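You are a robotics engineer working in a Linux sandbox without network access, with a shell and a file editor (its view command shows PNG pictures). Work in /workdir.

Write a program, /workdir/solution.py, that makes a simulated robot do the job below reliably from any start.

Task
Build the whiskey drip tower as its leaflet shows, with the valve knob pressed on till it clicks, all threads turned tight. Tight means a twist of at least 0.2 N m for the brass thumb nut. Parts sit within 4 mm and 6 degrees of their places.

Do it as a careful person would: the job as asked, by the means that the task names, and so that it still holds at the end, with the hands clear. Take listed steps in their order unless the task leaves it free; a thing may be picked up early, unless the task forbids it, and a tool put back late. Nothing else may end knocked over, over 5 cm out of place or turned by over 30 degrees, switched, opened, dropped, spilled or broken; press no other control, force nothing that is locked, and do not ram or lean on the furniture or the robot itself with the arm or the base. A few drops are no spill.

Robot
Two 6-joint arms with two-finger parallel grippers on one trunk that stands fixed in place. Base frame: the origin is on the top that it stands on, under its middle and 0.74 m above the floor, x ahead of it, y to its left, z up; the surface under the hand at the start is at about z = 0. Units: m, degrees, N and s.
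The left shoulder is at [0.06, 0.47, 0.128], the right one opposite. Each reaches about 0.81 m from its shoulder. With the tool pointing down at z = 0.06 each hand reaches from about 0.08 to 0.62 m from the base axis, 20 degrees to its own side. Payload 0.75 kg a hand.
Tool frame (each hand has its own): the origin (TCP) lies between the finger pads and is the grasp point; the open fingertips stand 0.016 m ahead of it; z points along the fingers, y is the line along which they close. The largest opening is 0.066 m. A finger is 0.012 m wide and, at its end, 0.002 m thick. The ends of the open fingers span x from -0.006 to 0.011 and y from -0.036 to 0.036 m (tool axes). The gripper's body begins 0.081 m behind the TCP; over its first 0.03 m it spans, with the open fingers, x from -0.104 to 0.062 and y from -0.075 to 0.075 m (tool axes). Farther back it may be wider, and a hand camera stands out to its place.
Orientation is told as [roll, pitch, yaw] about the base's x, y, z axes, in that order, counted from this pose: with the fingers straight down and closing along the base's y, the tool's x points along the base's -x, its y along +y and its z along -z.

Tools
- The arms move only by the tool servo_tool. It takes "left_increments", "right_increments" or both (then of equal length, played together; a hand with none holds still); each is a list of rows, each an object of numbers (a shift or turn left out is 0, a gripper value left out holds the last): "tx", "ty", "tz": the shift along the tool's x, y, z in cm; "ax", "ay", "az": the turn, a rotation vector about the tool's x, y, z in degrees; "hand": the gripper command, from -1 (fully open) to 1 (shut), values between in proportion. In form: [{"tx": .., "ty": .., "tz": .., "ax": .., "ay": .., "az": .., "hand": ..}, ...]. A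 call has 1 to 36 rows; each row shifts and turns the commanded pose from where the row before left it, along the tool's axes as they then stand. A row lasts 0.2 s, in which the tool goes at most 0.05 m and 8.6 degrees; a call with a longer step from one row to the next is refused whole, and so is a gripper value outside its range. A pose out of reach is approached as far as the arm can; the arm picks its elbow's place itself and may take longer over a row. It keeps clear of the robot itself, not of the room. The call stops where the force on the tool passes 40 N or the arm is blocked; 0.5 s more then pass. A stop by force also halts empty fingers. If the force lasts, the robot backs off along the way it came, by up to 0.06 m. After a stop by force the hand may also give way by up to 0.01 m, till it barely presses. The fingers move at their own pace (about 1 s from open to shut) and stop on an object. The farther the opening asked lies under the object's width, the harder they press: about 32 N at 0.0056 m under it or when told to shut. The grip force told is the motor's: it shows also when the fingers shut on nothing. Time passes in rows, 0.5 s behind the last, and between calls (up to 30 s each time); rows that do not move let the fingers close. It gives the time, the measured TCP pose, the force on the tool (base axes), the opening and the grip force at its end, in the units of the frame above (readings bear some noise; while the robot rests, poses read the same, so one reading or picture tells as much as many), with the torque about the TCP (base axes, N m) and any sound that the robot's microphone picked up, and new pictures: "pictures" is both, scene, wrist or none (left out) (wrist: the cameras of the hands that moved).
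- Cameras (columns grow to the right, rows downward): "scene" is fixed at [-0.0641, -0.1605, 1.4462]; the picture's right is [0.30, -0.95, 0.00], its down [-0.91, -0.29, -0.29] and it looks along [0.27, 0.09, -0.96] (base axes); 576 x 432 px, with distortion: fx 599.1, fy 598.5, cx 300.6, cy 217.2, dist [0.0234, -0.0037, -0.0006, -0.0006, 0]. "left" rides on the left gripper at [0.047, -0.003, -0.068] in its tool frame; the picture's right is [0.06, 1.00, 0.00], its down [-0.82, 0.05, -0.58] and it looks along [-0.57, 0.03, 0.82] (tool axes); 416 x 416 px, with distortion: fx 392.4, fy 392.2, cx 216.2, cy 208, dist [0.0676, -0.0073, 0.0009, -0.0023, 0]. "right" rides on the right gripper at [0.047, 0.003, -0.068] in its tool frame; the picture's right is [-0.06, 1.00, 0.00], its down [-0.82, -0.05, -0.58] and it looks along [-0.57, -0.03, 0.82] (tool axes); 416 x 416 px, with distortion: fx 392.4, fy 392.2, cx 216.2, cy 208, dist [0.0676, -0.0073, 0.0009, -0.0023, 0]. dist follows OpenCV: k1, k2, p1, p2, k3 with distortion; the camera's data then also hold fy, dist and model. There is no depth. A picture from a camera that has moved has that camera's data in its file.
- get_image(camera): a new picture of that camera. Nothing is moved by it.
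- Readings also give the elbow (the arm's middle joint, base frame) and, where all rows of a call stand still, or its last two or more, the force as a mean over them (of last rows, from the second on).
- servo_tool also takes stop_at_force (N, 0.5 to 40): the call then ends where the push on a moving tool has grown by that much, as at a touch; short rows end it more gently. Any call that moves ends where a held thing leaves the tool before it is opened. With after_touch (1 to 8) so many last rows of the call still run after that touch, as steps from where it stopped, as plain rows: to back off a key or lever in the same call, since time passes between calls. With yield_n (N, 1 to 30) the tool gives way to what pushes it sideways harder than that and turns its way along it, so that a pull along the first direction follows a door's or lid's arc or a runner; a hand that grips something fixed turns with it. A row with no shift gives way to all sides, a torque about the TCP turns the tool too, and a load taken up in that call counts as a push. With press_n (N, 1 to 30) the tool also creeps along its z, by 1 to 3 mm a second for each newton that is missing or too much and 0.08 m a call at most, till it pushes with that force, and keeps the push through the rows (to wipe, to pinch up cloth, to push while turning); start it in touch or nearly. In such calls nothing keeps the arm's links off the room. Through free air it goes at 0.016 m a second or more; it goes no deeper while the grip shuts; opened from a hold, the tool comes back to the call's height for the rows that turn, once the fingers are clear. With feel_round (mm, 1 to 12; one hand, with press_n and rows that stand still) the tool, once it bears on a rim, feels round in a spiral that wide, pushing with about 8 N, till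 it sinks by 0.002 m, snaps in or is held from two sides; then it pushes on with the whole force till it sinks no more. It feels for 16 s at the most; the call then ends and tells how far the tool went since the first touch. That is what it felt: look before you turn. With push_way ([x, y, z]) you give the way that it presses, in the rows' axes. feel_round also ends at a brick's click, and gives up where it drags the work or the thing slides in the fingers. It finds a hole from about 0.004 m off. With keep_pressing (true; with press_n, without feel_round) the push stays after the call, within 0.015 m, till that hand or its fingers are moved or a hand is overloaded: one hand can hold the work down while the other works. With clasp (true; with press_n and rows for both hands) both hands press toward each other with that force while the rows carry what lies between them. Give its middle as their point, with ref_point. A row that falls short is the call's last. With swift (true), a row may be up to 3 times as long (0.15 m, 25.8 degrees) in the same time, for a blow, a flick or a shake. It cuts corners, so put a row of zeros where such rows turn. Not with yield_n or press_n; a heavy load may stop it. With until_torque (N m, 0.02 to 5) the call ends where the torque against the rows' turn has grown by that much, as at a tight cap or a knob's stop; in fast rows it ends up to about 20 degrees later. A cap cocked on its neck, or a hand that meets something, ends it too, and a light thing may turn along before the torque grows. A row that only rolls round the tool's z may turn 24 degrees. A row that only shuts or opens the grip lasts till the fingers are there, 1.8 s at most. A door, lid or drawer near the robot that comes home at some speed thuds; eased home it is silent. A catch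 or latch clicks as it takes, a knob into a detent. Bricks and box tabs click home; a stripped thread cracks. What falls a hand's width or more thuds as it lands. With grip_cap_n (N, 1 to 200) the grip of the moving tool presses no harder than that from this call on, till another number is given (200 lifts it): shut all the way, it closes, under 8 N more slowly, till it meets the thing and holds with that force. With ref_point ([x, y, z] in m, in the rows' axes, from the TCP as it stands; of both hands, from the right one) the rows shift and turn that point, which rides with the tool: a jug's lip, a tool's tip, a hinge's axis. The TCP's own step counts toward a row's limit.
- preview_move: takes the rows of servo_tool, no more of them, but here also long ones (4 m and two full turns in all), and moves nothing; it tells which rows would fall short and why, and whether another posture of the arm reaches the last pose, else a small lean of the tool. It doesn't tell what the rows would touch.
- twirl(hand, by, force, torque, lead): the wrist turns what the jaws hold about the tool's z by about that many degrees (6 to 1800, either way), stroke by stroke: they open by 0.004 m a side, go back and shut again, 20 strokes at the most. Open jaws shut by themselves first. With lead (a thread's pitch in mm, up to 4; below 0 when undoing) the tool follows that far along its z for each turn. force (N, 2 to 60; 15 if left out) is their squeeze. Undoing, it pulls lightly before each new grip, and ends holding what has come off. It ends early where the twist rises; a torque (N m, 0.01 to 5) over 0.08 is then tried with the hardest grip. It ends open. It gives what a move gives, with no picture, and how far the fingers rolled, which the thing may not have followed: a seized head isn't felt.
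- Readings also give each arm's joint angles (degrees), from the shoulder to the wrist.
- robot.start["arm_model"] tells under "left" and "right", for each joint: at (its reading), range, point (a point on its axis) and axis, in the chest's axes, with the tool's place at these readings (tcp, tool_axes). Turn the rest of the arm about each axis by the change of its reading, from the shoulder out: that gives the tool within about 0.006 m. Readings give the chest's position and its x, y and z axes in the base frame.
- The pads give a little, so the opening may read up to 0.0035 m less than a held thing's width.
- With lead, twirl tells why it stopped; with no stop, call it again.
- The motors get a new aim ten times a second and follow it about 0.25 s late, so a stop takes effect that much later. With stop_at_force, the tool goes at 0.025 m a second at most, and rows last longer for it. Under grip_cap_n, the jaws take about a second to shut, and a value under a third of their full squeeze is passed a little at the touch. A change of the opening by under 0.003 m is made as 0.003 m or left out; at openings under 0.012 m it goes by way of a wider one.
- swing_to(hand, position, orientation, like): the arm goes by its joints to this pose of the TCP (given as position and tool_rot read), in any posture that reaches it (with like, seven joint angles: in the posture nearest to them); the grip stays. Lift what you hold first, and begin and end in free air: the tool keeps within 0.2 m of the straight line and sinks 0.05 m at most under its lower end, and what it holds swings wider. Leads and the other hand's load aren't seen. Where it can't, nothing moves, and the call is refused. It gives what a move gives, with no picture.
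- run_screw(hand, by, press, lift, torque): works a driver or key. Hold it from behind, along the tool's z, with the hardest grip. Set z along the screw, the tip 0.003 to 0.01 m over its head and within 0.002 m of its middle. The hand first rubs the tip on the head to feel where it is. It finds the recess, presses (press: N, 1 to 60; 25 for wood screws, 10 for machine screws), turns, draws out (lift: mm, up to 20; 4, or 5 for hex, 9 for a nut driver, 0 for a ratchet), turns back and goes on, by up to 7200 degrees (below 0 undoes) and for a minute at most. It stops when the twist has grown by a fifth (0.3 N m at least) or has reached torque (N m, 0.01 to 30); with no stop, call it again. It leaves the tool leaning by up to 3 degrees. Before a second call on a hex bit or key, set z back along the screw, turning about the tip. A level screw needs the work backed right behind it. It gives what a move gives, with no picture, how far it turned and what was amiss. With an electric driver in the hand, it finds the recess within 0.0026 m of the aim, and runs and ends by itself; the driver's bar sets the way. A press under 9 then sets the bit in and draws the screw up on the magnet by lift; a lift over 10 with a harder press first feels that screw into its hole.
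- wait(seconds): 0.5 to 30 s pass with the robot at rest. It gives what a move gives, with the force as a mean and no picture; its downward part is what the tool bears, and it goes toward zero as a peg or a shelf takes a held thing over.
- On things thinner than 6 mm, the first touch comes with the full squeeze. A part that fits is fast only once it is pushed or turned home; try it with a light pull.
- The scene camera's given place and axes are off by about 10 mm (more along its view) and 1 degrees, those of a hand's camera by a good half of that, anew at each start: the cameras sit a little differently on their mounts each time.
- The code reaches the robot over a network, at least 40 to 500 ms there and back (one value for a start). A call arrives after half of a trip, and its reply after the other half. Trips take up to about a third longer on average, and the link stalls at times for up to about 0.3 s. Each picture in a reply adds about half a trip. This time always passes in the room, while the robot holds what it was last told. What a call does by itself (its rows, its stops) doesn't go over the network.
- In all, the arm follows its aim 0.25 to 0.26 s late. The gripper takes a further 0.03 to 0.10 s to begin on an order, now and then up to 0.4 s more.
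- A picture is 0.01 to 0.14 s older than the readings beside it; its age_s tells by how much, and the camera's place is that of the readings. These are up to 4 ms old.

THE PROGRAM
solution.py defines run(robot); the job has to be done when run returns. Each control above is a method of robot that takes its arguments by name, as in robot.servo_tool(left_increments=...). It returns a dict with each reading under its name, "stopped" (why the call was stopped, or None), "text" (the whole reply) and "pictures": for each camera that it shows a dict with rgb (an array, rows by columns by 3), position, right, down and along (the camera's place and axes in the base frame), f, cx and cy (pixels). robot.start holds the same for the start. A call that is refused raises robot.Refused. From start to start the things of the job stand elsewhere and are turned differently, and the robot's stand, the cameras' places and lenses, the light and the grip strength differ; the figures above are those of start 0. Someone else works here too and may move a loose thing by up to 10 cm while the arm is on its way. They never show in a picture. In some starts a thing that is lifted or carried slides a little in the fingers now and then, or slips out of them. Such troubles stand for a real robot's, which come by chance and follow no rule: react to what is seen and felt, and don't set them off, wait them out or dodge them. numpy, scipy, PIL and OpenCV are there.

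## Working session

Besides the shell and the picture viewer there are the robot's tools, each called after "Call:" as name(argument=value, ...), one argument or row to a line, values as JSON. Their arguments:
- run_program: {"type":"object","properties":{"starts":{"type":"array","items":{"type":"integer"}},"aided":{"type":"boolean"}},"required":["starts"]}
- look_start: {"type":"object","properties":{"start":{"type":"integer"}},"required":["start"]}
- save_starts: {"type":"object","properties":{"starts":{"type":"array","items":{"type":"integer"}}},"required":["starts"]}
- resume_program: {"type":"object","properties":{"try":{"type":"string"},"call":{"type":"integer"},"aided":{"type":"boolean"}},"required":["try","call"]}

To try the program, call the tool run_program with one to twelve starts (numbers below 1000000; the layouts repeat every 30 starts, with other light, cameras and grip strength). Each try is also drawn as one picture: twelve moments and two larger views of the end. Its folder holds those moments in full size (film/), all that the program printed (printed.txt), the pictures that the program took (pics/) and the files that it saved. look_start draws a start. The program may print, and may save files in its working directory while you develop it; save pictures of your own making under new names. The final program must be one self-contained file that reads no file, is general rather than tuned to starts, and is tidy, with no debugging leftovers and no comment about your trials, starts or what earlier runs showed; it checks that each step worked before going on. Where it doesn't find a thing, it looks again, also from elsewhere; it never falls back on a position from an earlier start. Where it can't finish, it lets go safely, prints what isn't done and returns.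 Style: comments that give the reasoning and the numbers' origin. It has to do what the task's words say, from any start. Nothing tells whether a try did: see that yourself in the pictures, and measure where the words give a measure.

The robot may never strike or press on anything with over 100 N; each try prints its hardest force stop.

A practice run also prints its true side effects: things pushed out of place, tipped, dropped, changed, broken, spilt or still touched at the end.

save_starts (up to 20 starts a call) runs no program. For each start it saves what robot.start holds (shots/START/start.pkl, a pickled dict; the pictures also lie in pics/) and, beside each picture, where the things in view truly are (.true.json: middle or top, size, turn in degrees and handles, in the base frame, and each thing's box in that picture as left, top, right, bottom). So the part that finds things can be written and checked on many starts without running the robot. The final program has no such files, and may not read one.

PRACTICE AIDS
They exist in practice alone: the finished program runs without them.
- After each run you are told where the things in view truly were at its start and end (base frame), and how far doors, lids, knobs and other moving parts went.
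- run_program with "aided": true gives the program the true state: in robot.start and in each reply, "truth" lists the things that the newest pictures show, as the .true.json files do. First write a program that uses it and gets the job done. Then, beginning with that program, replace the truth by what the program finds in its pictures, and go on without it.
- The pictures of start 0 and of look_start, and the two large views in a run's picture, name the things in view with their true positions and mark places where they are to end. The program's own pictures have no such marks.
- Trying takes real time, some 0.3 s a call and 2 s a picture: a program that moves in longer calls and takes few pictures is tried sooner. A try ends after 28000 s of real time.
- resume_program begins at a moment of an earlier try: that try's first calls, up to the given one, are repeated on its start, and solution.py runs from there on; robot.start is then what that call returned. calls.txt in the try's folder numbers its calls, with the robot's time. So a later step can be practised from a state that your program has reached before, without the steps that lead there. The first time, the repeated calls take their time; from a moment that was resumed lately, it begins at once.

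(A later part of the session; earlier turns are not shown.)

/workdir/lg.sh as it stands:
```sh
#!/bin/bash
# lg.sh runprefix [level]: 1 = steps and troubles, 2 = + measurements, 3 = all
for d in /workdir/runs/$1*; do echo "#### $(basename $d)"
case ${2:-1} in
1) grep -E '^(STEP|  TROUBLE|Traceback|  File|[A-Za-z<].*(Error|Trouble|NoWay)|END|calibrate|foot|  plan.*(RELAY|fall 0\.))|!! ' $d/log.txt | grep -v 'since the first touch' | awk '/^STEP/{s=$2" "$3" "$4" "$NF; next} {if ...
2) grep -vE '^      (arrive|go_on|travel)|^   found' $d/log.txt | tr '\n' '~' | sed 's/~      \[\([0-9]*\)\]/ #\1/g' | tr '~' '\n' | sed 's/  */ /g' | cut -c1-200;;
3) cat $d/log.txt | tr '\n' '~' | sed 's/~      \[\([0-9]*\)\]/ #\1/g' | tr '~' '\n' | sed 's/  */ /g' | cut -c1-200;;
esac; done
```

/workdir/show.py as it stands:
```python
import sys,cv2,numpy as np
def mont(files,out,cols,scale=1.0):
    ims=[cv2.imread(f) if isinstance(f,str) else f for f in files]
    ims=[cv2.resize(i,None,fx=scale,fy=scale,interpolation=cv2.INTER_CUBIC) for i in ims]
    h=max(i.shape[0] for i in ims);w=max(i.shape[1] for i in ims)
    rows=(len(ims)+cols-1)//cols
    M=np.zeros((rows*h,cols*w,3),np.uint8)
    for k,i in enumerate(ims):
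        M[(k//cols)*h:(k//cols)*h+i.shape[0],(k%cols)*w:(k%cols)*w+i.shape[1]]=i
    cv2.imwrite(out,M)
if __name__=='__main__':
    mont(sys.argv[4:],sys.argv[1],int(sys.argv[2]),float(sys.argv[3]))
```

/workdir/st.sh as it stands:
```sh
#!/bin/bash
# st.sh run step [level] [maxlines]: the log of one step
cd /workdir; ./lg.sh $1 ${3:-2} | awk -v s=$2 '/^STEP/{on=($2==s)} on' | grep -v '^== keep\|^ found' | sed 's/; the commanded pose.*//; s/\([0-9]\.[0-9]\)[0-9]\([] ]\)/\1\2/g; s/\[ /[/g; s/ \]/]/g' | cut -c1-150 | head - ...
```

```bash
cd /workdir && ./lg.sh 041 1 | grep -v '^\[' | cut -c1-200 | head -120
```

```text
#### 041_start101
calibrate 20 20 0.12181358392809351
foot [393.69  18.49  -0.11] 13.608213433232327 trays [(array([ 391.91, -267.5 ]), 0), (array([388.78, 293.8 ]), -90)] parts 26
  plan flask left lean -64 w 29.6 cost 0.8 fall 0.0 from [173.03  90.87   0.46] 
  plan spacer left lean 50 w 16.0 cost 0.6 fall 0.0 from [274.78 177.17   7.9 ] 
  plan spacer left lean 50 w 16.0 cost 0.6 fall 0.0 from [274.44 227.16   7.93] 
  plan spacer left lean -72 w 16.0 cost 1.2 fall 0.0 from [273.72 277.99   6.88] 
  plan deck left lean 44 w 44.4 cost 0.9 fall 0.0 from [448.45 369.75  18.93] 
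  plan jar left lean -64 w 58.0 cost 1.2 fall 0.0 from [ 327.42 -140.15    7.66] 
  plan filter right lean -57 w 12.0 cost 0.3 fall 0.0 from [ 501.51 -401.23    6.22] 
  plan basket right lean -72 w 49.4 cost 2.2 fall 0.007 from [ 169.53 -237.01   -0.88] 
  TROUBLE the spice basket is not on its seat
  TROUBLE the spice basket is nowhere to be seen
  TROUBLE the spice basket is nowhere to be seen
  TROUBLE the spice basket is nowhere to be seen
  TROUBLE the spice basket is nowhere to be seen
last [7 spice basket t=2413]
#### 041_start102
calibrate 21 21 0.10105198920895911
foot [416.19  11.6   -0.06] 100.90673670747012 trays [(array([ 392.57, -262.17]), 1), (array([373.13, 292.61]), -92)] parts 26
  plan flask right lean -64 w 29.6 cost 1.0 fall 0.0 from [ 664.3  -220.67    0.74] 
  plan spacer left lean 50 w 16.0 cost 0.8 fall 0.0 from [254.19 181.31   7.71] 
  plan spacer right lean -57 w 16.0 cost 1.3 fall 0.0 from [256.03 231.45   7.32] 
  plan spacer left lean 50 w 16.0 cost 0.6 fall 0.0 from [257.87 281.49   8.07] 
  plan deck left lean -50 w 44.4 cost 1.5 fall 0.0 from [435.89 365.37  20.5 ] 
  plan jar right lean -64 w 58.0 cost 1.0 fall 0.0 from [ 447.15 -171.77    7.96] 
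  plan filter right lean -50 w 12.0 cost 0.2 fall 0.0 from [106.65 -25.35   0.95] 
  plan basket right lean -64 w 49.4 cost 1.1 fall 0.007 from [ 338.65 -481.79   -0.66] 
  plan spreader right lean 38 w 24.0 cost 0.5 fall 0.01 from [ 163.83 -280.63    0.65] 
  plan spacer left lean 50 w 16.0 cost 0.5 fall 0.0 from [305.28 204.51   8.11] 
      !! t=1125 stopped in row 4 (left hand): the held thing left the tool; the commanded pose is now the measured one stopped in row 4 (left hand): the held thing left the tool; the commanded pose is
  TROUBLE the left arm was stopped: stopped in row 4 (left hand): the held thing left the tool; the commanded pose is now the measured one
  plan spacer left lean -50 w 16.0 cost 0.5 fall 0.0 from [304.09 204.57   9.15] 
  plan spacer right lean -72 w 16.0 cost 2.2 fall 0.0 from [306.88 254.32   8.31] 
  plan spacer left lean 50 w 16.0 cost 0.5 fall 0.0 from [308.71 304.33   8.21] 
  plan deck left lean 31 w 44.4 cost 3.5 fall 0.0 from [430.44 213.56  19.99] ('RELAY', array([100., 150.,   0.]))
  plan deck right lean -16 w 43.4 cost 5.7 fall 0.0 from [100.32 149.64  -1.  ] ('RELAY', array([ 120., -190.,    0.]))
  plan deck right lean -44 w 44.4 cost 1.3 fall 0.0 from [ 120.12 -190.85    0.04] 
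  plan nut left lean 44 w 25.6 cost 0.2 fall 0.0 from [133.83 275.84   1.97] 
#### 041_start104
calibrate 20 20 0.10239440402493721
foot [388.94  10.43  -0.07] -22.4969534581997 trays [(array([ 394.87, -269.81]), 0), (array([395.89, 291.22]), -90)] parts 26
  plan flask right lean -64 w 29.6 cost 1.5 fall 0.0 from [ 276.98 -145.35    7.76] 
      !! t=266 stopped in row 5 (right hand): the held thing left the tool; the commanded pose is now the measured one heard: thud | stopped in row 5 (right hand): the held thing left the tool; the co
  TROUBLE the right arm was stopped: stopped in row 5 (right hand): the held thing left the tool; the commanded pose is now the measured one
  plan flask left lean -64 w 29.6 cost 1.5 fall 0.0 from [294.86 -78.77  26.71] 
  plan spacer left lean 50 w 16.0 cost 0.6 fall 0.0 from [281.12 175.48   7.93] 
  plan spacer left lean 50 w 16.0 cost 0.6 fall 0.0 from [281.06 225.55   7.86] 
  plan spacer right lean -72 w 16.0 cost 3.5 fall 0.0 from [281.29 275.42   7.17] 
  plan deck left lean 44 w 44.4 cost 0.9 fall 0.0 from [456.18 366.66  19.06] 
  plan jar right lean -72 w 58.0 cost 2.4 fall 0.0 from [ 419.94 -473.49   -0.83] 
  TROUBLE no free way for the right arm
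  plan jar right lean -16 w 58.0 cost 2.8 fall 0.0 from [ 419.77 -473.93   -1.1 ] 
  plan filter right lean 50 w 12.0 cost 0.6 fall 0.0 from [ 125.4  -254.17   -0.81] 
  plan basket right lean -72 w 49.4 cost 1.8 fall 0.007 from [ 396.64 -331.36    6.8 ] 
  plan spreader right lean -44 w 24.0 cost 0.5 fall 0.01 from [ 536.33 -429.82    5.52] 
  TROUBLE the drip spreader is not on its seat
  plan spreader left lean -44 w 24.0 cost 0.8 fall 0.01 from [390.76   7.93 191.13] 
  TROUBLE the drip spreader is not on its seat
  plan spreader right lean 31 w 24.0 cost 0.7 fall 0.01 from [390.85   8.88 191.37] 
  TROUBLE the drip spreader is not on its seat
  plan spreader left lean 38 w 24.0 cost 0.7 fall 0.01 from [390.05   9.56 192.05] 
#### 041_start105
calibrate 21 21 0.09456296587235721
foot [383.86   8.46  -0.06] 179.69686329638026 trays [(array([ 392.11, -268.99]), 0), (array([390.12, 291.69]), -90)] parts 26
  plan flask right lean -64 w 29.6 cost 0.8 fall 0.0 from [ 302.69 -244.99    8.84] 
  plan spacer right lean 50 w 16.0 cost 0.9 fall 0.0 from [275.53 175.94   7.91] 
  plan spacer left lean 50 w 16.0 cost 0.6 fall 0.0 from [275.27 225.85   7.81] 
  plan spacer left lean 50 w 16.0 cost 0.6 fall 0.0 from [275.2  276.07   7.66] 
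  plan deck left lean -24 w 43.4 cost 4.7 fall 0.0 from [449.54 367.31  19.3 ] ('RELAY', array([ 120., -150.,    0.]))
  plan deck right lean -50 w 44.4 cost 1.6 fall 0.0 from [ 120.31 -149.94    0.66] 
  plan jar right lean -64 w 58.0 cost 1.1 fall 0.0 from [ 653.88 -338.18   -0.32] 
  plan filter right lean -50 w 12.0 cost 0.3 fall 0.0 from [ 548.08 -246.19    5.28] 
  plan basket right lean -64 w 49.4 cost 1.1 fall 0.007 from [ 206.55 -292.59   -1.14] 
  plan spreader right lean 31 w 24.0 cost 0.5 fall 0.01 from [ 531.84 -465.79    1.16] 
  TROUBLE the drip spreader is not on its seat
  plan spreader left lean 31 w 24.0 cost 0.7 fall 0.01 from [384.01  10.14 193.39] 
  TROUBLE the drip spreader is not on its seat
  plan spreader left lean -24 w 24.0 cost 0.8 fall 0.01 from [385.47  10.37 186.18] 
  TROUBLE the drip spreader is not on its seat
  plan spreader right lean -31 w 24.0 cost 0.8 fall 0.01 from [384.38   8.66 186.25] 
  TROUBLE the drip spreader is not on its seat
  plan spreader right lean -64 w 24.0 cost 0.7 fall 0.01 from [382.67   1.71 186.21] 
  plan spacer left lean -50 w 16.0 cost 0.7 fall 0.0 from [325.37 200.99   7.77] 
  plan spacer left lean 50 w 16.0 cost 0.5 fall 0.0 from [325.23 251.08   7.74] 
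#### 041_start106
calibrate 21 21 0.10295032194837517
foot [392.35  -3.53  -0.07] -95.75757269715464 trays [(array([ 392.49, -267.1 ]), 0), (array([391.36, 293.84]), -90)] parts 26
  plan flask right lean -64 w 29.6 cost 0.8 fall 0.0 from [ 260.42 -222.47    8.  ] 
  plan spacer right lean -57 w 16.0 cost 1.0 fall 0.0 from [276.67 178.07   8.09] 
  plan spacer left lean 50 w 16.0 cost 0.6 fall 0.0 from [276.46 228.49   7.38] 
  plan spacer left lean 50 w 16.0 cost 0.6 fall 0.0 from [276.26 278.41   6.91] 
  plan deck left lean -50 w 44.4 cost 1.3 fall 0.0 from [451.14 369.64  19.09] 
  plan jar left lean -72 w 58.0 cost 2.0 fall 0.0 from [153.54 -72.54  -0.35] 
  plan filter right lean -50 w 12.0 cost 0.2 fall 0.0 from [ 482.52 -376.58    8.08] 
  plan basket right lean -24 w 49.4 cost 1.7 fall 0.007 from [ 372.61 -494.02    0.2 ] 
  plan spreader right lean -44 w 24.0 cost 0.7 fall 0.01 from [ 227.48 -453.12   -0.62] 
  TROUBLE the drip spreader is not on its seat
  plan spreader left lean -31 w 24.0 cost 0.7 fall 0.01 from [391.29  -4.31 192.47] 
  TROUBLE the drip spreader is not on its seat
  plan spreader right lean 31 w 24.0 cost 0.8 fall 0.01 from [393.43  -4.12 192.17] 
  TROUBLE the drip spreader is not on its seat
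  plan spreader left lean 31 w 24.0 cost 0.8 fall 0.01 from [391.94  -4.15 192.1 ] 
  TROUBLE the drip spreader is not on its seat
  plan spreader right lean 72 w 24.0 cost 1.1 fall 0.01 from [391.73  -4.75 188.21] 
  TROUBLE the drip spreader is not on its seat
  plan spreader left lean -72 w 24.0 cost 1.0 fall 0.01 from [391.39  -3.88 188.63] 
  TROUBLE the drip spreader is not on its seat
last [8 drip spreader t=1898]
#### 041_start108
calibrate 21 21 0.1059944408536434
foot [387.27  16.34  -0.02] -85.69862545582347 trays [(array([ 395.81, -269.25]), 0), (array([387.3 , 341.55]), -91)] parts 26
  plan flask left lean -64 w 29.6 cost 0.8 fall 0.0 from [188.02 -51.44   0.8 ] 
  plan spacer left lean 57 w 16.0 cost 0.6 fall 0.0 from [269.79 228.7    7.38] 
  plan spacer left lean 50 w 16.0 cost 0.6 fall 0.0 from [270.69 278.71   7.12] 
  plan spacer left lean 57 w 16.0 cost 0.6 fall 0.0 from [271.53 329.21   7.14] 
  plan deck left lean -50 w 44.4 cost 1.4 fall 0.0 from [445.42 263.26  19.62] 
  plan jar right lean -72 w 58.0 cost 2.2 fall 0.0 from [ 452.72 -188.61    7.9 ] 
  plan filter right lean -57 w 12.0 cost 0.3 fall 0.0 from [ 563.25 -387.82    3.47] 
  plan basket right lean -72 w 49.4 cost 2.3 fall 0.007 from [ 251.79 -330.3     7.91] 
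```

```bash
cd /workdir && for d in runs/041_*; do echo "$d last-write $(stat -c %y $d/log.txt | cut -c12-19) born $(stat -c %w $d/log.txt | cut -c12-19) | $(grep '== keep' $d/log.txt | sed -n '1p;5p;9p;$p' | awk '{printf "%s t%d cpu%d real%d; ",$3,$4,$6,$8}')"; done; echo; for d in runs/040_start6[0189]; do echo "$d last-write $(stat -c %y $d/log.txt | cut -c12-19) born $(stat -c %w $d/log.txt | cut -c12-19) | $(grep '== keep' $d/log.txt | sed -n '1p;5p;9p;$p' | awk '{printf "%s t%d cpu%d real%d; ",$3,$4,$6,$8}')"; done; uptime; dmesg 2>/dev/null | tail -5; ps aux --sort=-%cpu | head -5 | cut -c1-150
```

```text
runs/041_start101 last-write 17:18:47 born 15:31:12 | done t239 cpu29 real370; done3 t709 cpu42 real1139; trouble t1179 cpu66 real1852; trouble t2413 cpu485 real6455; 
runs/041_start102 last-write 17:18:36 born 15:30:51 | done t192 cpu30 real361; done3 t564 cpu41 real982; done7 t1021 cpu58 real1738; done12 t1644 cpu88 real2681; 
runs/041_start104 last-write 16:37:38 born 15:31:12 | done t207 cpu36 real372; done2 t743 cpu67 real1196; done5 t1144 cpu104 real1802; trouble t1700 cpu118 real2738; 
runs/041_start105 last-write 17:18:36 born 15:30:24 | done t202 cpu24 real312; done3 t596 cpu35 real992; done7 t1014 cpu56 real1640; done9 t1647 cpu82 real2905; 
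runs/041_start106 last-write 17:18:36 born 15:30:26 | done t226 cpu29 real397; done3 t683 cpu42 real1160; done7 t1095 cpu60 real1794; trouble t1897 cpu86 real3248; 
runs/041_start108 last-write 17:18:36 born 15:30:48 | done t220 cpu28 real386; done3 t606 cpu42 real1072; done7 t982 cpu55 real1705; trouble t1766 cpu392 real6468; 
runs/041_start109 last-write 17:18:36 born 15:30:22 | done t195 cpu32 real322; done3 t622 cpu45 real1034; done7 t989 cpu61 real1633; done12 t1441 cpu78 real2429; 
runs/041_start110 last-write 17:21:03 born 15:30:45 | done t193 cpu35 real376; done3 t616 cpu49 real1094; done7 t1158 cpu70 real2156; done12 t1649 cpu87 real3037; 
runs/041_start111 last-write 17:18:36 born 15:30:51 | done t189 cpu28 real361; done3 t764 cpu42 real1524; done6 t1078 cpu60 real1950; done12 t1601 cpu80 real2814; 
runs/041_start112 last-write 17:21:14 born 15:31:12 | done t202 cpu27 real364; done3 t640 cpu47 real1149; done6 t948 cpu62 real1632; done12 t1829 cpu91 real3038; 
runs/041_start113 last-write 16:25:10 born 15:31:07 | done t203 cpu27 real361; done3 t622 cpu42 real1056; done7 t1009 cpu61 real1634; done12 t1514 cpu79 real2391; 
runs/041_start96 last-write 17:20:30 born 15:30:26 | done t200 cpu45 real383; done3 t587 cpu55 real1008; done7 t944 cpu70 real1582; done12 t1406 cpu86 real2309; 

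runs/040_start60 last-write 14:48:14 born 14:48:14 | done t225 cpu34 real338; done3 t662 cpu44 real823; trouble t854 cpu54 real1043; trouble t1501 cpu120 real1608; 
runs/040_start61 last-write 14:48:14 born 14:48:14 | done t196 cpu43 real345; done3 t611 cpu57 real820; trouble t1012 cpu66 real1305; trouble t1826 cpu92 real2280; 
runs/040_start68 last-write 14:48:14 born 14:48:14 | done t207 cpu40 real344; done3 t612 cpu52 real797; trouble t869 cpu73 real1094; trouble t4218 cpu229 real7835; 
runs/040_start69 last-write 14:48:14 born 14:48:14 | done t215 cpu32 real322; done3 t637 cpu52 real820; trouble t1668 cpu110 real1818; trouble t2242 cpu148 real2288; 
 17:30:52 up 16:00,  0 users,  load average: 0.06, 2.69, 12.09
USER       PID %CPU %MEM    VSZ   RSS TTY      STAT START   TIME COMMAND
agent    14102  3.7  0.0   5888  3164 ?        S    17:30   0:00 bash /dev/fd/3
root        51  0.9  0.0      0     0 ?        S    01:29   9:23 [kswapd0]
root         1  0.4  0.3  67344 14740 ?        S<Ll 01:29   3:52 /process_api --firecracker-init --addr 0.0.0.0:2024 --max-ws-buffer-size 32768 --bloc
```

```bash
cd /workdir && for r in 108 109 110 111 112 113 96; do ./lg.sh 041_start$r 1 | grep -v '^\[\|^calib\|^foot' | grep -v '^  plan.*\]\s*$' | cut -c1-170; done
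```

```text
#### 041_start108
  TROUBLE the nut does not show on its rod
last [13 brass thumb t=1767]
#### 041_start109
#### 041_start110
Traceback (most recent call last):
  File "solution.py", line 2599, in run
  File "solution.py", line 2607, in run1
  File "solution.py", line 2505, in build
  File "solution.py", line 2456, in attempt
  File "solution.py", line 2296, in tighten
  File "solution.py", line 2262, in forward
  File "solution.py", line 359, in go_through
  File "solution.py", line 257, in play
  File "solution.py", line 419, in call
  File "solution.py", line 2544, in note
RuntimeError: time cap
END t=1920 real 6617
#### 041_start111
  TROUBLE the foot does not show
#### 041_start112
  TROUBLE the clear spice jar is not on its seat
  TROUBLE the fingers did not close on the drip spreader as they should
  TROUBLE the fingers did not close on the drip spreader as they should
  TROUBLE the fingers did not close on the drip spreader as they should
  TROUBLE the fingers did not close on the drip spreader as they should
Traceback (most recent call last):
  File "solution.py", line 2599, in run
  File "solution.py", line 2607, in run1
  File "solution.py", line 2505, in build
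  File "solution.py", line 2456, in attempt
  File "solution.py", line 2291, in tighten
  File "solution.py", line 398, in grip
  File "solution.py", line 419, in call
  File "solution.py", line 2544, in note
RuntimeError: time cap
END t=2100 real 6602
#### 041_start113
  TROUBLE the fingers did not close on the drip spreader as they should
#### 041_start96
Traceback (most recent call last):
  File "solution.py", line 2599, in run
  File "solution.py", line 2607, in run1
  File "solution.py", line 2505, in build
  File "solution.py", line 2456, in attempt
  File "solution.py", line 2307, in tighten
  File "solution.py", line 2262, in forward
  File "solution.py", line 359, in go_through
  File "solution.py", line 257, in play
  File "solution.py", line 419, in call
  File "solution.py", line 2544, in note
RuntimeError: time cap
END t=1884 real 6604
```

```bash
cd /workdir && ./st.sh 041_start104 8 3 48; echo; ./st.sh 041_start106 8 2 32; echo; ./st.sh 041_start96 8 3 30
```

```text
STEP 8 drip spreader t=1357
 tower [-0.1 0.0 0.] yaw 0.0 1749
 plan spreader right lean -44 w 24.0 cost 0.5 fall 0.0 from [536.3 -429.8 5.5] 
 refit [0.4 -0.1 -0.2] z 5.3 tilt 12.5 score 0.7 0.7 #47
 refit [-0.5 -0.0 1.0] z 6.3 tilt 13.0 score 0.8 0.8 #48
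 arrive [1.9 0.7 5.8]
 arrive [0.4 -0.0 0.8]
 arrive [-0.8 -0.0 0.3]
 go_on [0.2 -0.7 -0.1] F [-3.4 -1. 3.2]
 gripped 22.2 32.9 [0.9 -0.5 0.3]
 in hand [-1.3 0.3 1.0] [0.1 -0.1 -0.1] score 0.7 0.7 0 #49
 arrive [2.3 -4.4 -1.4]
 arrive [-0.2 0.8 -0.3]
 measure: load-entry [-0.9 -0.8 11.9] tilt [0.3 -0.0] seat moved [1.4 -0.1 0.2] scores 0.7 0.7 [64, -60, -140] #50
 arrive [0.2 0.4 -1.3]
 go_on [-1.6 -0.3 -2.5] F [0.2 1. 4.4]
 lowered to 3.5
 inspect [-0.2 0.1 -0.0] tilt 0.3 score 0.1 #51
 inspect [3.6 3.0 -2.1] tilt 3.5 score 0.3 #52
 TROUBLE the drip spreader is not on its seat
STEP 8 drip spreader t=1450
 tower [-0.2 -1.5 0.] yaw -0.1 1972
 inspect [0.5 -4.4 0.8] tilt 2.4 score 0.4 #53
 plan spreader left lean -44 w 24.0 cost 0.8 fall 0.0 from [390.7 7.9 191.1] 
 refit [0.0 -0.7 -0.6] z 190.4 tilt 7.0 score 0.7 0.7 #54
 refit [-0.3 0.3 0.3] z 190.8 tilt 7.0 score 0.8 0.8 #55
 arrive [0.6 -0.7 4.9]
 arrive [-0.8 1.3 -3.4]
 arrive [1.5 -0.3 -0.7]
 arrive [0.9 1.1 -0.9]
 go_on [0.0 0.6 -0.3] F [0.7 0.1 1.8]
 gripped 22.6 33.1 [-0.1 -0.8 -0.0]
 in hand [-0.0 0.1 0.5] [0.0 -0.4 -0.0] score 0.7 0.7 0 #56
 arrive [-0.3 0.8 -0.3]
 measure: load-entry [-0.2 -0.6 11.9] tilt [0.1 0.0] seat moved [0.2 -0.1 -0.2] scores 0.7 0.6 [-108, 60, -20] #57
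 arrive [0.0 0.0 0.5]
 go_on [-0.5 0.2 -2.7] F [6.4 -6.6 2.2]
 lowered to 3.7
 inspect [3.6 1.1 2.3] tilt 2.4 score 0.3 #58
 inspect [3.7 -0.4 1.2] tilt 1.6 score 0.3 #59
 TROUBLE the drip spreader is not on its seat
STEP 8 drip spreader t=1576
 tower [-0.0 0.2 0.] yaw 0.0 1952
 inspect [0.8 -2.0 1.6] tilt 1.7 score 0.3 #60
 plan spreader right lean 31 w 24.0 cost 0.7 fall 0.0 from [390.8 8.8 191.3] 
 refit [-0.1 0.4 -0.2] z 191.1 tilt 0.6 score 0.7 0.7 #61
 refit [-0.6 -0.3 0.1] z 191.3 tilt 1.1 score 0.7 0.7 #62
 arrive [1.9 -3.2 4.6]

STEP 8 drip spreader t=1095
 plan spreader right lean -44 w 24.0 cost 0.7 fall 0.0 from [227.4 -453.1 -0.6] 
 refit [1.1 -0.4 -0.5] z -1.2 tilt 0.4 score 0.7 0.7 #44
 refit [0.3 0.4 1.0] z -0.2 tilt 0.2 score 0.7 0.8 #45
 gripped 22.6 33.0 [-0.2 -0.7 0.4]
 in hand [-1.6 0.3 1.2] [-0.1 0.1 0.1] score 0.7 0.7 0 #46
 measure: load-entry [0.4 -0.5 9.8] tilt [0.5 0.1] seat moved [-0.0 -0.1 -0.5] scores 0.7 0.7 [-7, -40, -120] #47
 gate 18.0 missed, height 16.8
 lowered to 4.4
 inspect [0. 0. 0.] tilt 0.0 score 0.0 #48
 inspect [-1.5 1.8 2.1] tilt 2.1 score 0.3 #49
 TROUBLE the drip spreader is not on its seat
STEP 8 drip spreader t=1195
 tower [0.1 0.2 0.] yaw 0.0 2123
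 inspect [-1.6 1.2 2.1] tilt 2.3 score 0.3 #50
 plan spreader left lean -31 w 24.0 cost 0.7 fall 0.0 from [391.2 -4.3 192.4] 
 refit [0.9 -0.4 -0.2] z 192.3 tilt 1.9 score 0.7 0.7 #51
 refit [0.3 0.2 0.1] z 192.4 tilt 1.5 score 0.7 0.7 #52
 gripped 22.6 32.6 [1.2 0.1 -0.5]
 in hand [-0.3 0.1 0.8] [-0.3 -0.2 0.2] score 0.7 0.7 0 #53
 measure: load-entry [-0.9 -0.1 11.7] tilt [-1.1 0.6] seat moved [2.1 -1.4 -0.2] scores 0.7 0.6 [-40, 100, 20] #54
 lowered to 4.1
 inspect [0.4 -0.0 0.3] tilt 1.6 score 0.2 #55
 inspect [0.7 -0.7 1.7] tilt 2.4 score 0.3 #56
 TROUBLE the drip spreader is not on its seat
STEP 8 drip spreader t=1319
 tower [0.0 0.1 0.] yaw 0.3 2150
 inspect [1.7 0.3 1.8] tilt 1.1 score 0.3 #57
 plan spreader right lean 31 w 24.0 cost 0.8 fall 0.0 from [393.4 -4.1 192.1] 
 refit [0.8 0.1 -0.3] z 191.8 tilt 0.6 score 0.7 0.7 #58
 refit [-0.2 -0.6 0.2] z 192.1 tilt 0.3 score 0.7 0.7 #59
 gripped 22.6 33.2 [1.1 -1.1 -2.9]

STEP 8 drip spreader t=945
 plan spreader right lean -44 w 24.0 cost 0.5 fall 0.0 from [288.4 -309.2 8.9] 
 refit [0.2 0.6 -1.1] z 7.7 tilt 0.4 score 0.6 0.6 #43
 refit [0.0 0.0 0.1] z 7.9 tilt 0.5 score 0.7 0.8 #44
 arrive [0.4 1.1 1.3]
 arrive [0.9 0.5 0.3]
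 arrive [0.3 -0.0 -0.0]
 go_on [-0.1 0.3 -1.9] F [0. 1.5 2.2]
 gripped 22.8 32.8 [0.2 -0.7 0.7]
 in hand [-0.1 0.3 -0.0] [-0.1 -0.0 0.1] score 0.6 0.6 0 #45
 arrive [-1.2 -2.4 7.0]
 arrive [0.3 -0.6 0.0]
 measure: load-entry [0.2 -1.3 11.5] tilt [-0.3 0.3] seat moved [-0.8 1.4 -0.0] scores 0.7 0.7 [11, -60, -140] #46
 arrive [0.2 0.1 0.2]
 go_on [0.3 0.2 -4.3] F [2.4 8.1 1.7]
 gate 18.0 missed, height 15.4
 arrive [0.3 0.8 3.0]
 arrive [-0.3 -0.1 0.0]
 go_on [-0.2 -0.0 -0.3] F [4.4 8.4 0.4]
 lowered to 1.3
 inspect [0.3 0.0 0.2] tilt 0.4 score 0.3 #47
 inspect [-0.4 1.1 -0.3] tilt 0.7 score 0.8 #48
```

```bash
cd /workdir && cat dbg.sh pv.py at.sh; for r in 102 105 108 109 110 111 112 113; do echo "## $r"; ./st.sh 041_start$r 8 3 400 | grep -E 'plan|measure|go_on|lowered|inspect|gate|rub|gripped' | head -9; done
```

```text
#!/bin/bash
# dbg.sh run cols scale n...
cd /workdir; r=$(ls -d runs/$1* | tail -1); c=$2; s=$3; shift 3; f=""
for n in "$@"; do f="$f $(ls $r/dbg/$(printf %03d $n)_*.jpg)"; done
python3 show.py v/a.png $c $s $f
# pv.py run crop scale n...: rows of debug shots, cropped about their middles
import cv2,numpy as np,glob,sys
r=sorted(glob.glob('/workdir/runs/%s*'%sys.argv[1]))[-1]+'/dbg/';h=int(sys.argv[2])//2;s=float(sys.argv[3])
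rows=[]
for n in sys.argv[4:]:
    row=[]
    for k in n.split('+'):
        im=cv2.imread(glob.glob(r+'%03d_*.jpg'%int(k))[0]);row+=[im[250-h:250+h,500*i+250-h:500*i+250+h] for i in range(im.shape[1]//500)]
    rows.append(cv2.resize(np.hstack(row),None,fx=s,fy=s,interpolation=cv2.INTER_CUBIC))
w=max(x.shape[1] for x in rows)
cv2.imwrite('/workdir/v/a.png',np.vstack([np.pad(x,((0,0),(0,w-x.shape[1]),(0,0))) for x in rows]))
#!/bin/bash
# at.sh run tag -> call number
cd /workdir; r=$(ls -d runs/$1* | tail -1); for f in $r/ck_$2*; do t=${f##*_}; t=${t%.pkl}; echo $(basename $r) $(basename $f) $(grep " $t s " $r/calls.txt | head -1); done
## 102
 plan spreader right lean 38 w 24.0 cost 0.5 fall 0.0 from [163.8 -280.6 0.6] 
 go_on [-0.1 -0.2 0.1] F [-0.6 2.2 2.4]
 gripped 22.6 32.1 [0.6 0.0 -1.3]
 measure: load-entry [1.5 -0.8 12.4] tilt [0.5 -0.3] seat moved [-1.9 0.4 -0.1] scores 0.6 0.7 [49, -60, -140] #50
 go_on [0.2 -0.5 -0.8] F [3.6 8.7 0.4]
 lowered to 1.9
 inspect [0.5 0.1 0.4] tilt 0.2 score 0.8 #51
## 105
 plan spreader right lean 31 w 24.0 cost 0.5 fall 0.0 from [531.8 -465.7 1.1] 
 go_on [1.8 -0.4 2.4] F [-4.3 -0.5 0.8]
 gripped 22.4 33.4 [-0.1 0.9 -2.3]
 measure: load-entry [-1.1 -1.4 10.7] tilt [0.2 0.0] seat moved [0.5 1.3 -0.2] scores 0.7 0.6 [-172, -60, -120] #51
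 go_on [0.4 0.1 -2.9] F [4.7 7. 2.6]
 lowered to 4.0
 inspect [0.1 -0.6 6.5] tilt 3.1 score 0.5 #52
 inspect [0.3 -0.0 1.6] tilt 3.8 score 0.3 #53
 inspect [0.8 1.4 1.4] tilt 3.8 score 0.4 #54
## 108
 plan spreader right lean -44 w 24.0 cost 0.5 fall 0.0 from [487.2 -373.8 7.7] 
 go_on [-0.1 -1.3 -0.7] F [-3.6 -1.6 2.1]
 gripped 22.3 32.7 [1.6 0.7 1.1]
 measure: load-entry [-3.1 0.3 12.1] tilt [0.1 -0.5] seat moved [2.8 0.5 -0.3] scores 0.7 0.7 [3, -100, -20] #48
 measure: load-entry [-2.8 0.1 12.2] tilt [0.1 -0.0] seat moved [2.1 0.9 -0.3] scores 0.7 0.6 [3, -120, -20] #49
 go_on [-0.5 0.6 -1.1] F [2.3 8.1 1.4]
 lowered to 2.1
 inspect [0.6 -0.5 0.3] tilt 0.3 score 0.5 #50
## 109
 plan spreader right lean 31 w 24.0 cost 0.6 fall 0.0 from [297.7 -413.1 7.9] 
 go_on [0.0 -1.5 0.0] F [0.7 0.1 3.]
 gripped 22.8 33.2 [-0.2 0.3 -0.7]
 measure: load-entry [0.3 1.3 12.2] tilt [0.2 0.2] seat moved [0.1 -0.7 -0.5] scores 0.6 0.6 [-173, -40, -120] #47
 go_on [-0.1 1.3 -1.9] F [3.6 7.4 1.5]
 lowered to 2.9
 inspect [1.3 -0.6 -0.2] tilt 0.5 score 0.7 #48
## 110
 plan spreader right lean -44 w 24.0 cost 0.5 fall 0.0 from [293.0 -484.5 0.1] 
 go_on [-0.7 -0.7 0.0] F [-0.2 1.5 3.4]
 gripped 22.4 32.3 [1.1 0.1 -0.0]
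 measure: load-entry [-0.5 0.1 8.9] tilt [0.3 0.3] seat moved [0.6 0.8 -0.1] scores 0.6 0.7 [4, -80, -140] #47
 go_on [-1.4 1.5 -1.5] F [3.1 6.6 1.4]
 lowered to 2.6
 inspect [1.2 -1.8 -0.0] tilt 0.3 score 0.6 #48
## 111
 plan spreader right lean 24 w 24.0 cost 0.5 fall 0.0 from [266.7 -186.5 7.6] 
 go_on [-0.6 0.0 -1.1] F [0.3 0.7 1.3]
 gripped 22.4 32.5 [0.3 0.5 0.4]
 measure: load-entry [-2.5 -0.7 12.0] tilt [-0.2 0.3] seat moved [1.8 -0.1 0.0] scores 0.7 0.6 [-74, -120, -40] #55
 go_on [-0.5 0.9 -0.2] F [3.7 5.8 1.8]
 lowered to 1.3
 inspect [-0.5 0.5 0.1] tilt 0.5 score 0.7 #56
## 112
 plan spreader right lean 44 w 24.0 cost 0.6 fall 0.0 from [170.5 -382.7 5.5] 
 go_on [-5.9 3.2 -9.9] F [0.5 -0.5 1.7]
 gripped 0.0 25.5 [5.0 -1.7 9.7]
 plan spreader right lean -38 w 24.0 cost 1.1 fall 0.0 from [170.3 -383.1 5.2] 
 go_on [-12.2 10.1 -29.1] F [0.4 0.3 1.4]
 gripped 0.0 25.5 [11.7 -9.6 29.5]
 plan spreader right lean 24 w 24.0 cost 2.8 fall 0.0 from [170.2 -383.1 4.1] 
 go_on [-10.9 8.5 -43.0] F [1. 0.4 0.5]
 gripped 0.0 25.7 [11.8 -8.5 41.1]
## 113
 plan spreader right lean 31 w 24.0 cost 0.6 fall 0.0 from [317.7 -451.5 0.4] 
 go_on [0.2 0.0 -1.1] F [0.4 -0.4 1.1]
 gripped 0.0 23.8 [-0.5 -0.2 0.6]
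 plan spreader right lean -24 w 24.0 cost 0.9 fall 0.0 from [265.7 -472.7 -1.2] 
 go_on [-1.1 0.1 0.7] F [-0.4 0.7 2.3]
 gripped 22.7 29.7 [0.7 -0.6 -1.1]
 measure: load-entry [0.4 -2.0 12.0] tilt [-0.1 0.4] seat moved [-0.4 2.0 -0.0] scores 0.7 0.6 [71, -40, -121] #48
 go_on [0.2 -0.7 0.2] F [5.3 7.3 3.1]
 lowered to 0.7
```

```bash
cd /workdir && python3 pv.py 041_start104 400 0.9 50 52 54+55 57 && cp v/a.png v/b.png && python3 pv.py 041_start106 400 0.9 47 49 51+52 54; ./st.sh 041_start105 8 3 200 | grep -vE 'arrive' | head -70
```

```text
STEP 8 drip spreader t=1015
 plan spreader right lean 31 w 24.0 cost 0.5 fall 0.0 from [531.8 -465.7 1.1] 
 refit [0.7 -0.2 -1.3] z -0.2 tilt 0.2 score 0.7 0.7 #48
 refit [-0.6 -0.0 0.7] z 0.5 tilt 0.1 score 0.8 0.8 #49
 go_on [1.8 -0.4 2.4] F [-4.3 -0.5 0.8]
 gripped 22.4 33.4 [-0.1 0.9 -2.3]
 in hand [0.6 0.2 0.4] [0.1 0.1 0.0] score 0.7 0.7 0 #50
 measure: load-entry [-1.1 -1.4 10.7] tilt [0.2 0.0] seat moved [0.5 1.3 -0.2] scores 0.7 0.6 [-172, -60, -120] #51
 go_on [0.4 0.1 -2.9] F [4.7 7. 2.6]
 lowered to 4.0
 inspect [0.1 -0.6 6.5] tilt 3.1 score 0.5 #52
 inspect [0.3 -0.0 1.6] tilt 3.8 score 0.3 #53
 TROUBLE the drip spreader is not on its seat
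STEP 8 drip spreader t=1094
 tower [-0.4 -0.8 0.] yaw 0.1 1548
 inspect [0.8 1.4 1.4] tilt 3.8 score 0.4 #54
 plan spreader left lean 31 w 24.0 cost 0.7 fall 0.0 from [384.0 10.1 193.3] 
 refit [0.0 -0.7 -1.4] z 192.0 tilt 0.4 score 0.7 0.7 #55
 refit [-0.4 0.3 0.2] z 192.2 tilt 0.4 score 0.7 0.8 #56
 go_on [0.3 0.6 -1.7] F [0.1 0.1 1.6]
 gripped 22.8 33.3 [-0.0 -0.4 1.6]
 in hand [0.1 0.0 0.8] [0.0 0.0 0.0] score 0.7 0.7 0 #57
 measure: load-entry [-1.2 -2.2 14.7] tilt [-0.7 -0.4] seat moved [1.3 1.9 -0.2] scores 0.7 0.5 [-171, 60, 140] #58
 go_on [-0.5 -0.3 -0.5] F [4.1 -7.2 2.]
 lowered to 1.5
 inspect [0.6 0.7 6.6] tilt 0.3 score 0.8 #59
 inspect [1.9 2.5 7.6] tilt 1.0 score 0.7 #60
 TROUBLE the drip spreader is not on its seat
STEP 8 drip spreader t=1198
 tower [0.3 -0.3 0.] yaw -0.0 1480
 inspect [2.1 2.0 5.1] tilt 4.3 score 0.4 #61
 plan spreader left lean -24 w 24.0 cost 0.8 fall 0.0 from [385.4 10.3 186.1] 
 refit [0.1 -0.2 -0.2] z 186.0 tilt 0.6 score 0.7 0.7 #62
 refit [0.0 -0.2 0.1] z 186.1 tilt 0.5 score 0.7 0.7 #63
 go_on [0.2 0.9 -0.3] F [0.9 0.1 2.4]
 gripped 22.7 32.9 [0.4 -1.4 -1.9]
 in hand [-0.1 0.1 0.7] [-0.3 -0.0 0.1] score 0.7 0.7 0 #64
 measure: load-entry [0.6 2.0 10.9] tilt [0.4 -0.3] seat moved [-0.0 -2.5 0.4] scores 0.7 0.5 [-58, 59, 140] #65
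 go_on [-0.0 -0.8 -1.3] F [3.6 -5.6 0.3]
 lowered to 2.3
 inspect [1.2 2.7 6.4] tilt 3.4 score 0.7 #66
 inspect [0.9 0.8 3.5] tilt 0.8 score 0.3 #67
 TROUBLE the drip spreader is not on its seat
STEP 8 drip spreader t=1296
 tower [-0.1 0.3 0.] yaw -0.0 1551
 inspect [1.0 0.6 3.7] tilt 1.8 score 0.4 #68
 plan spreader right lean -31 w 24.0 cost 0.8 fall 0.0 from [384.3 8.6 186.2] 
 refit [0.6 0.4 -0.7] z 185.5 tilt 2.9 score 0.6 0.6 #69
 refit [-0.8 -0.7 0.5] z 186.0 tilt 2.8 score 0.7 0.7 #70
 go_on [0.3 -0.1 -0.5] F [0.1 1.5 2.1]
 gripped 22.3 33.1 [-0.6 0.6 -0.5]
 in hand [-0.6 0.3 0.6] [0.1 0.7 -0.0] score 0.5 0.5 0 #71
 measure: load-entry [0.0 -0.3 10.9] tilt [-0.1 2.3] seat moved [-0.4 -1.4 -0.2] scores 0.7 0.4 [81, -1, -80] #72
 tower [0.6 0.2 0.] yaw 0.0 1363
 measure: load-entry [1.2 -2.1 10.9] tilt [0.0 3.0] seat moved [-2.3 -0.1 -0.1] scores 0.6 0.5 [81, -20, -100] #73
 go_on [0.1 -1.2 -2.2] F [6.1 6.5 0.7]
 lowered to 3.2
 inspect [0.1 -2. -2.0] tilt 2.3 score 0.2 #74
 inspect [0.3 1.5 1.9] tilt 2.7 score 0.2 #75
 TROUBLE the drip spreader is not on its seat
STEP 8 drip spreader t=1414
 tower [-0.7 -0.1 0.] yaw -0.0 1550
 inspect [0.4 1.5 4.6] tilt 1.5 score 0.4 #76
 plan spreader right lean -64 w 24.0 cost 0.7 fall 0.0 from [382.6 1.7 186.2] 
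 refit [-0.4 5.8 2.5] z 188.8 tilt 2.0 score 0.6 0.6 #77
 refit [1.1 2.5 -2.0] z 186.7 tilt 1.9 score 0.7 0.7 #78
 go_on [-0.0 -0.2 -0.3] F [-3.9 -3.5 0.7]
 gripped 22.8 32.8 [0.7 0.9 0.4]
 in hand [0.0 0.2 1.1] [0.1 -0.2 -0.4] score 0.5 0.5 0 #79
 measure: load-entry [-2.6 -0.0 24.9] tilt [-0.2 3.2] seat moved [2.4 1.0 -0.0] scores 0.7 0.3 [88, 0, -80] #80
```

View /workdir/v/b.png

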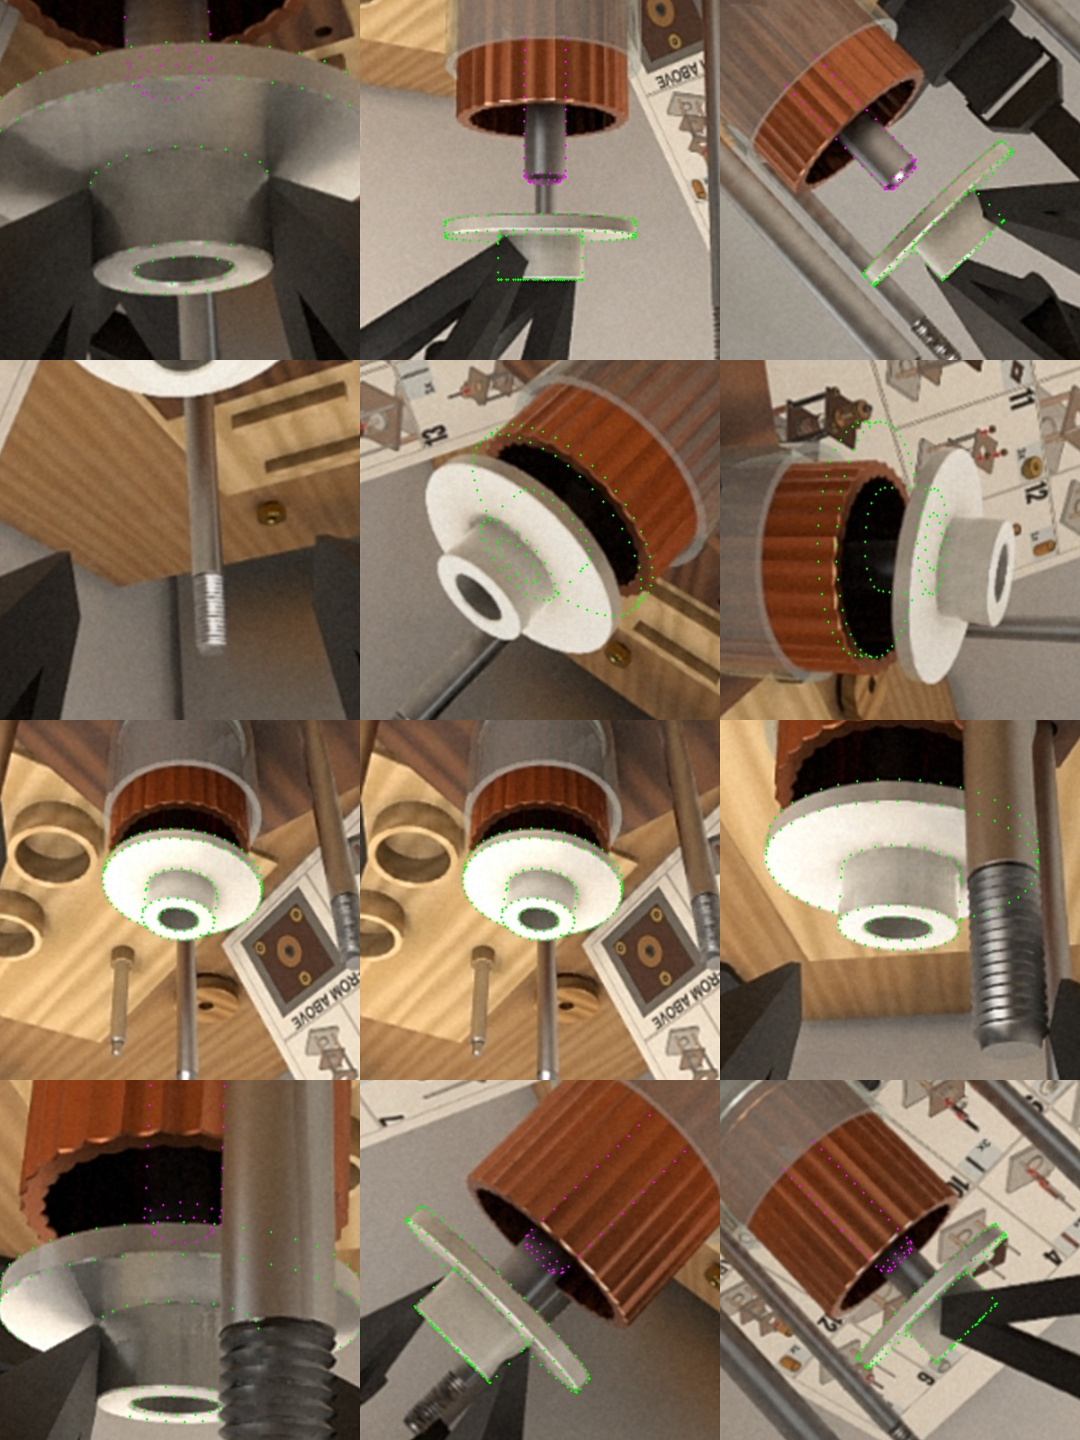

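```bash
cd /workdir && python3 pv.py 041_start105 400 0.9 58 60 62+63 65 73 80; ./st.sh 041_start105 8 3 200 | grep -vE 'arrive' | tail -n +71 | head -30
```

```text
 tower [0.5 0.1 0.] yaw 0.0 1303
 measure: load-entry [-2.3 0.0 24.7] tilt [-0.5 5.2] seat moved [0.0 1.2 -0.4] scores 0.7 0.3 [89, 0, -80] #81
 go_on [0.6 0.1 -0.1] F [0.8 0.5 0.9]
 lowered to 1.2
 inspect [0. 0. 0.] tilt 0.0 score 0.0 #82
 inspect [1.1 3.4 -0.0] tilt 0.6 score 0.8 #83
```

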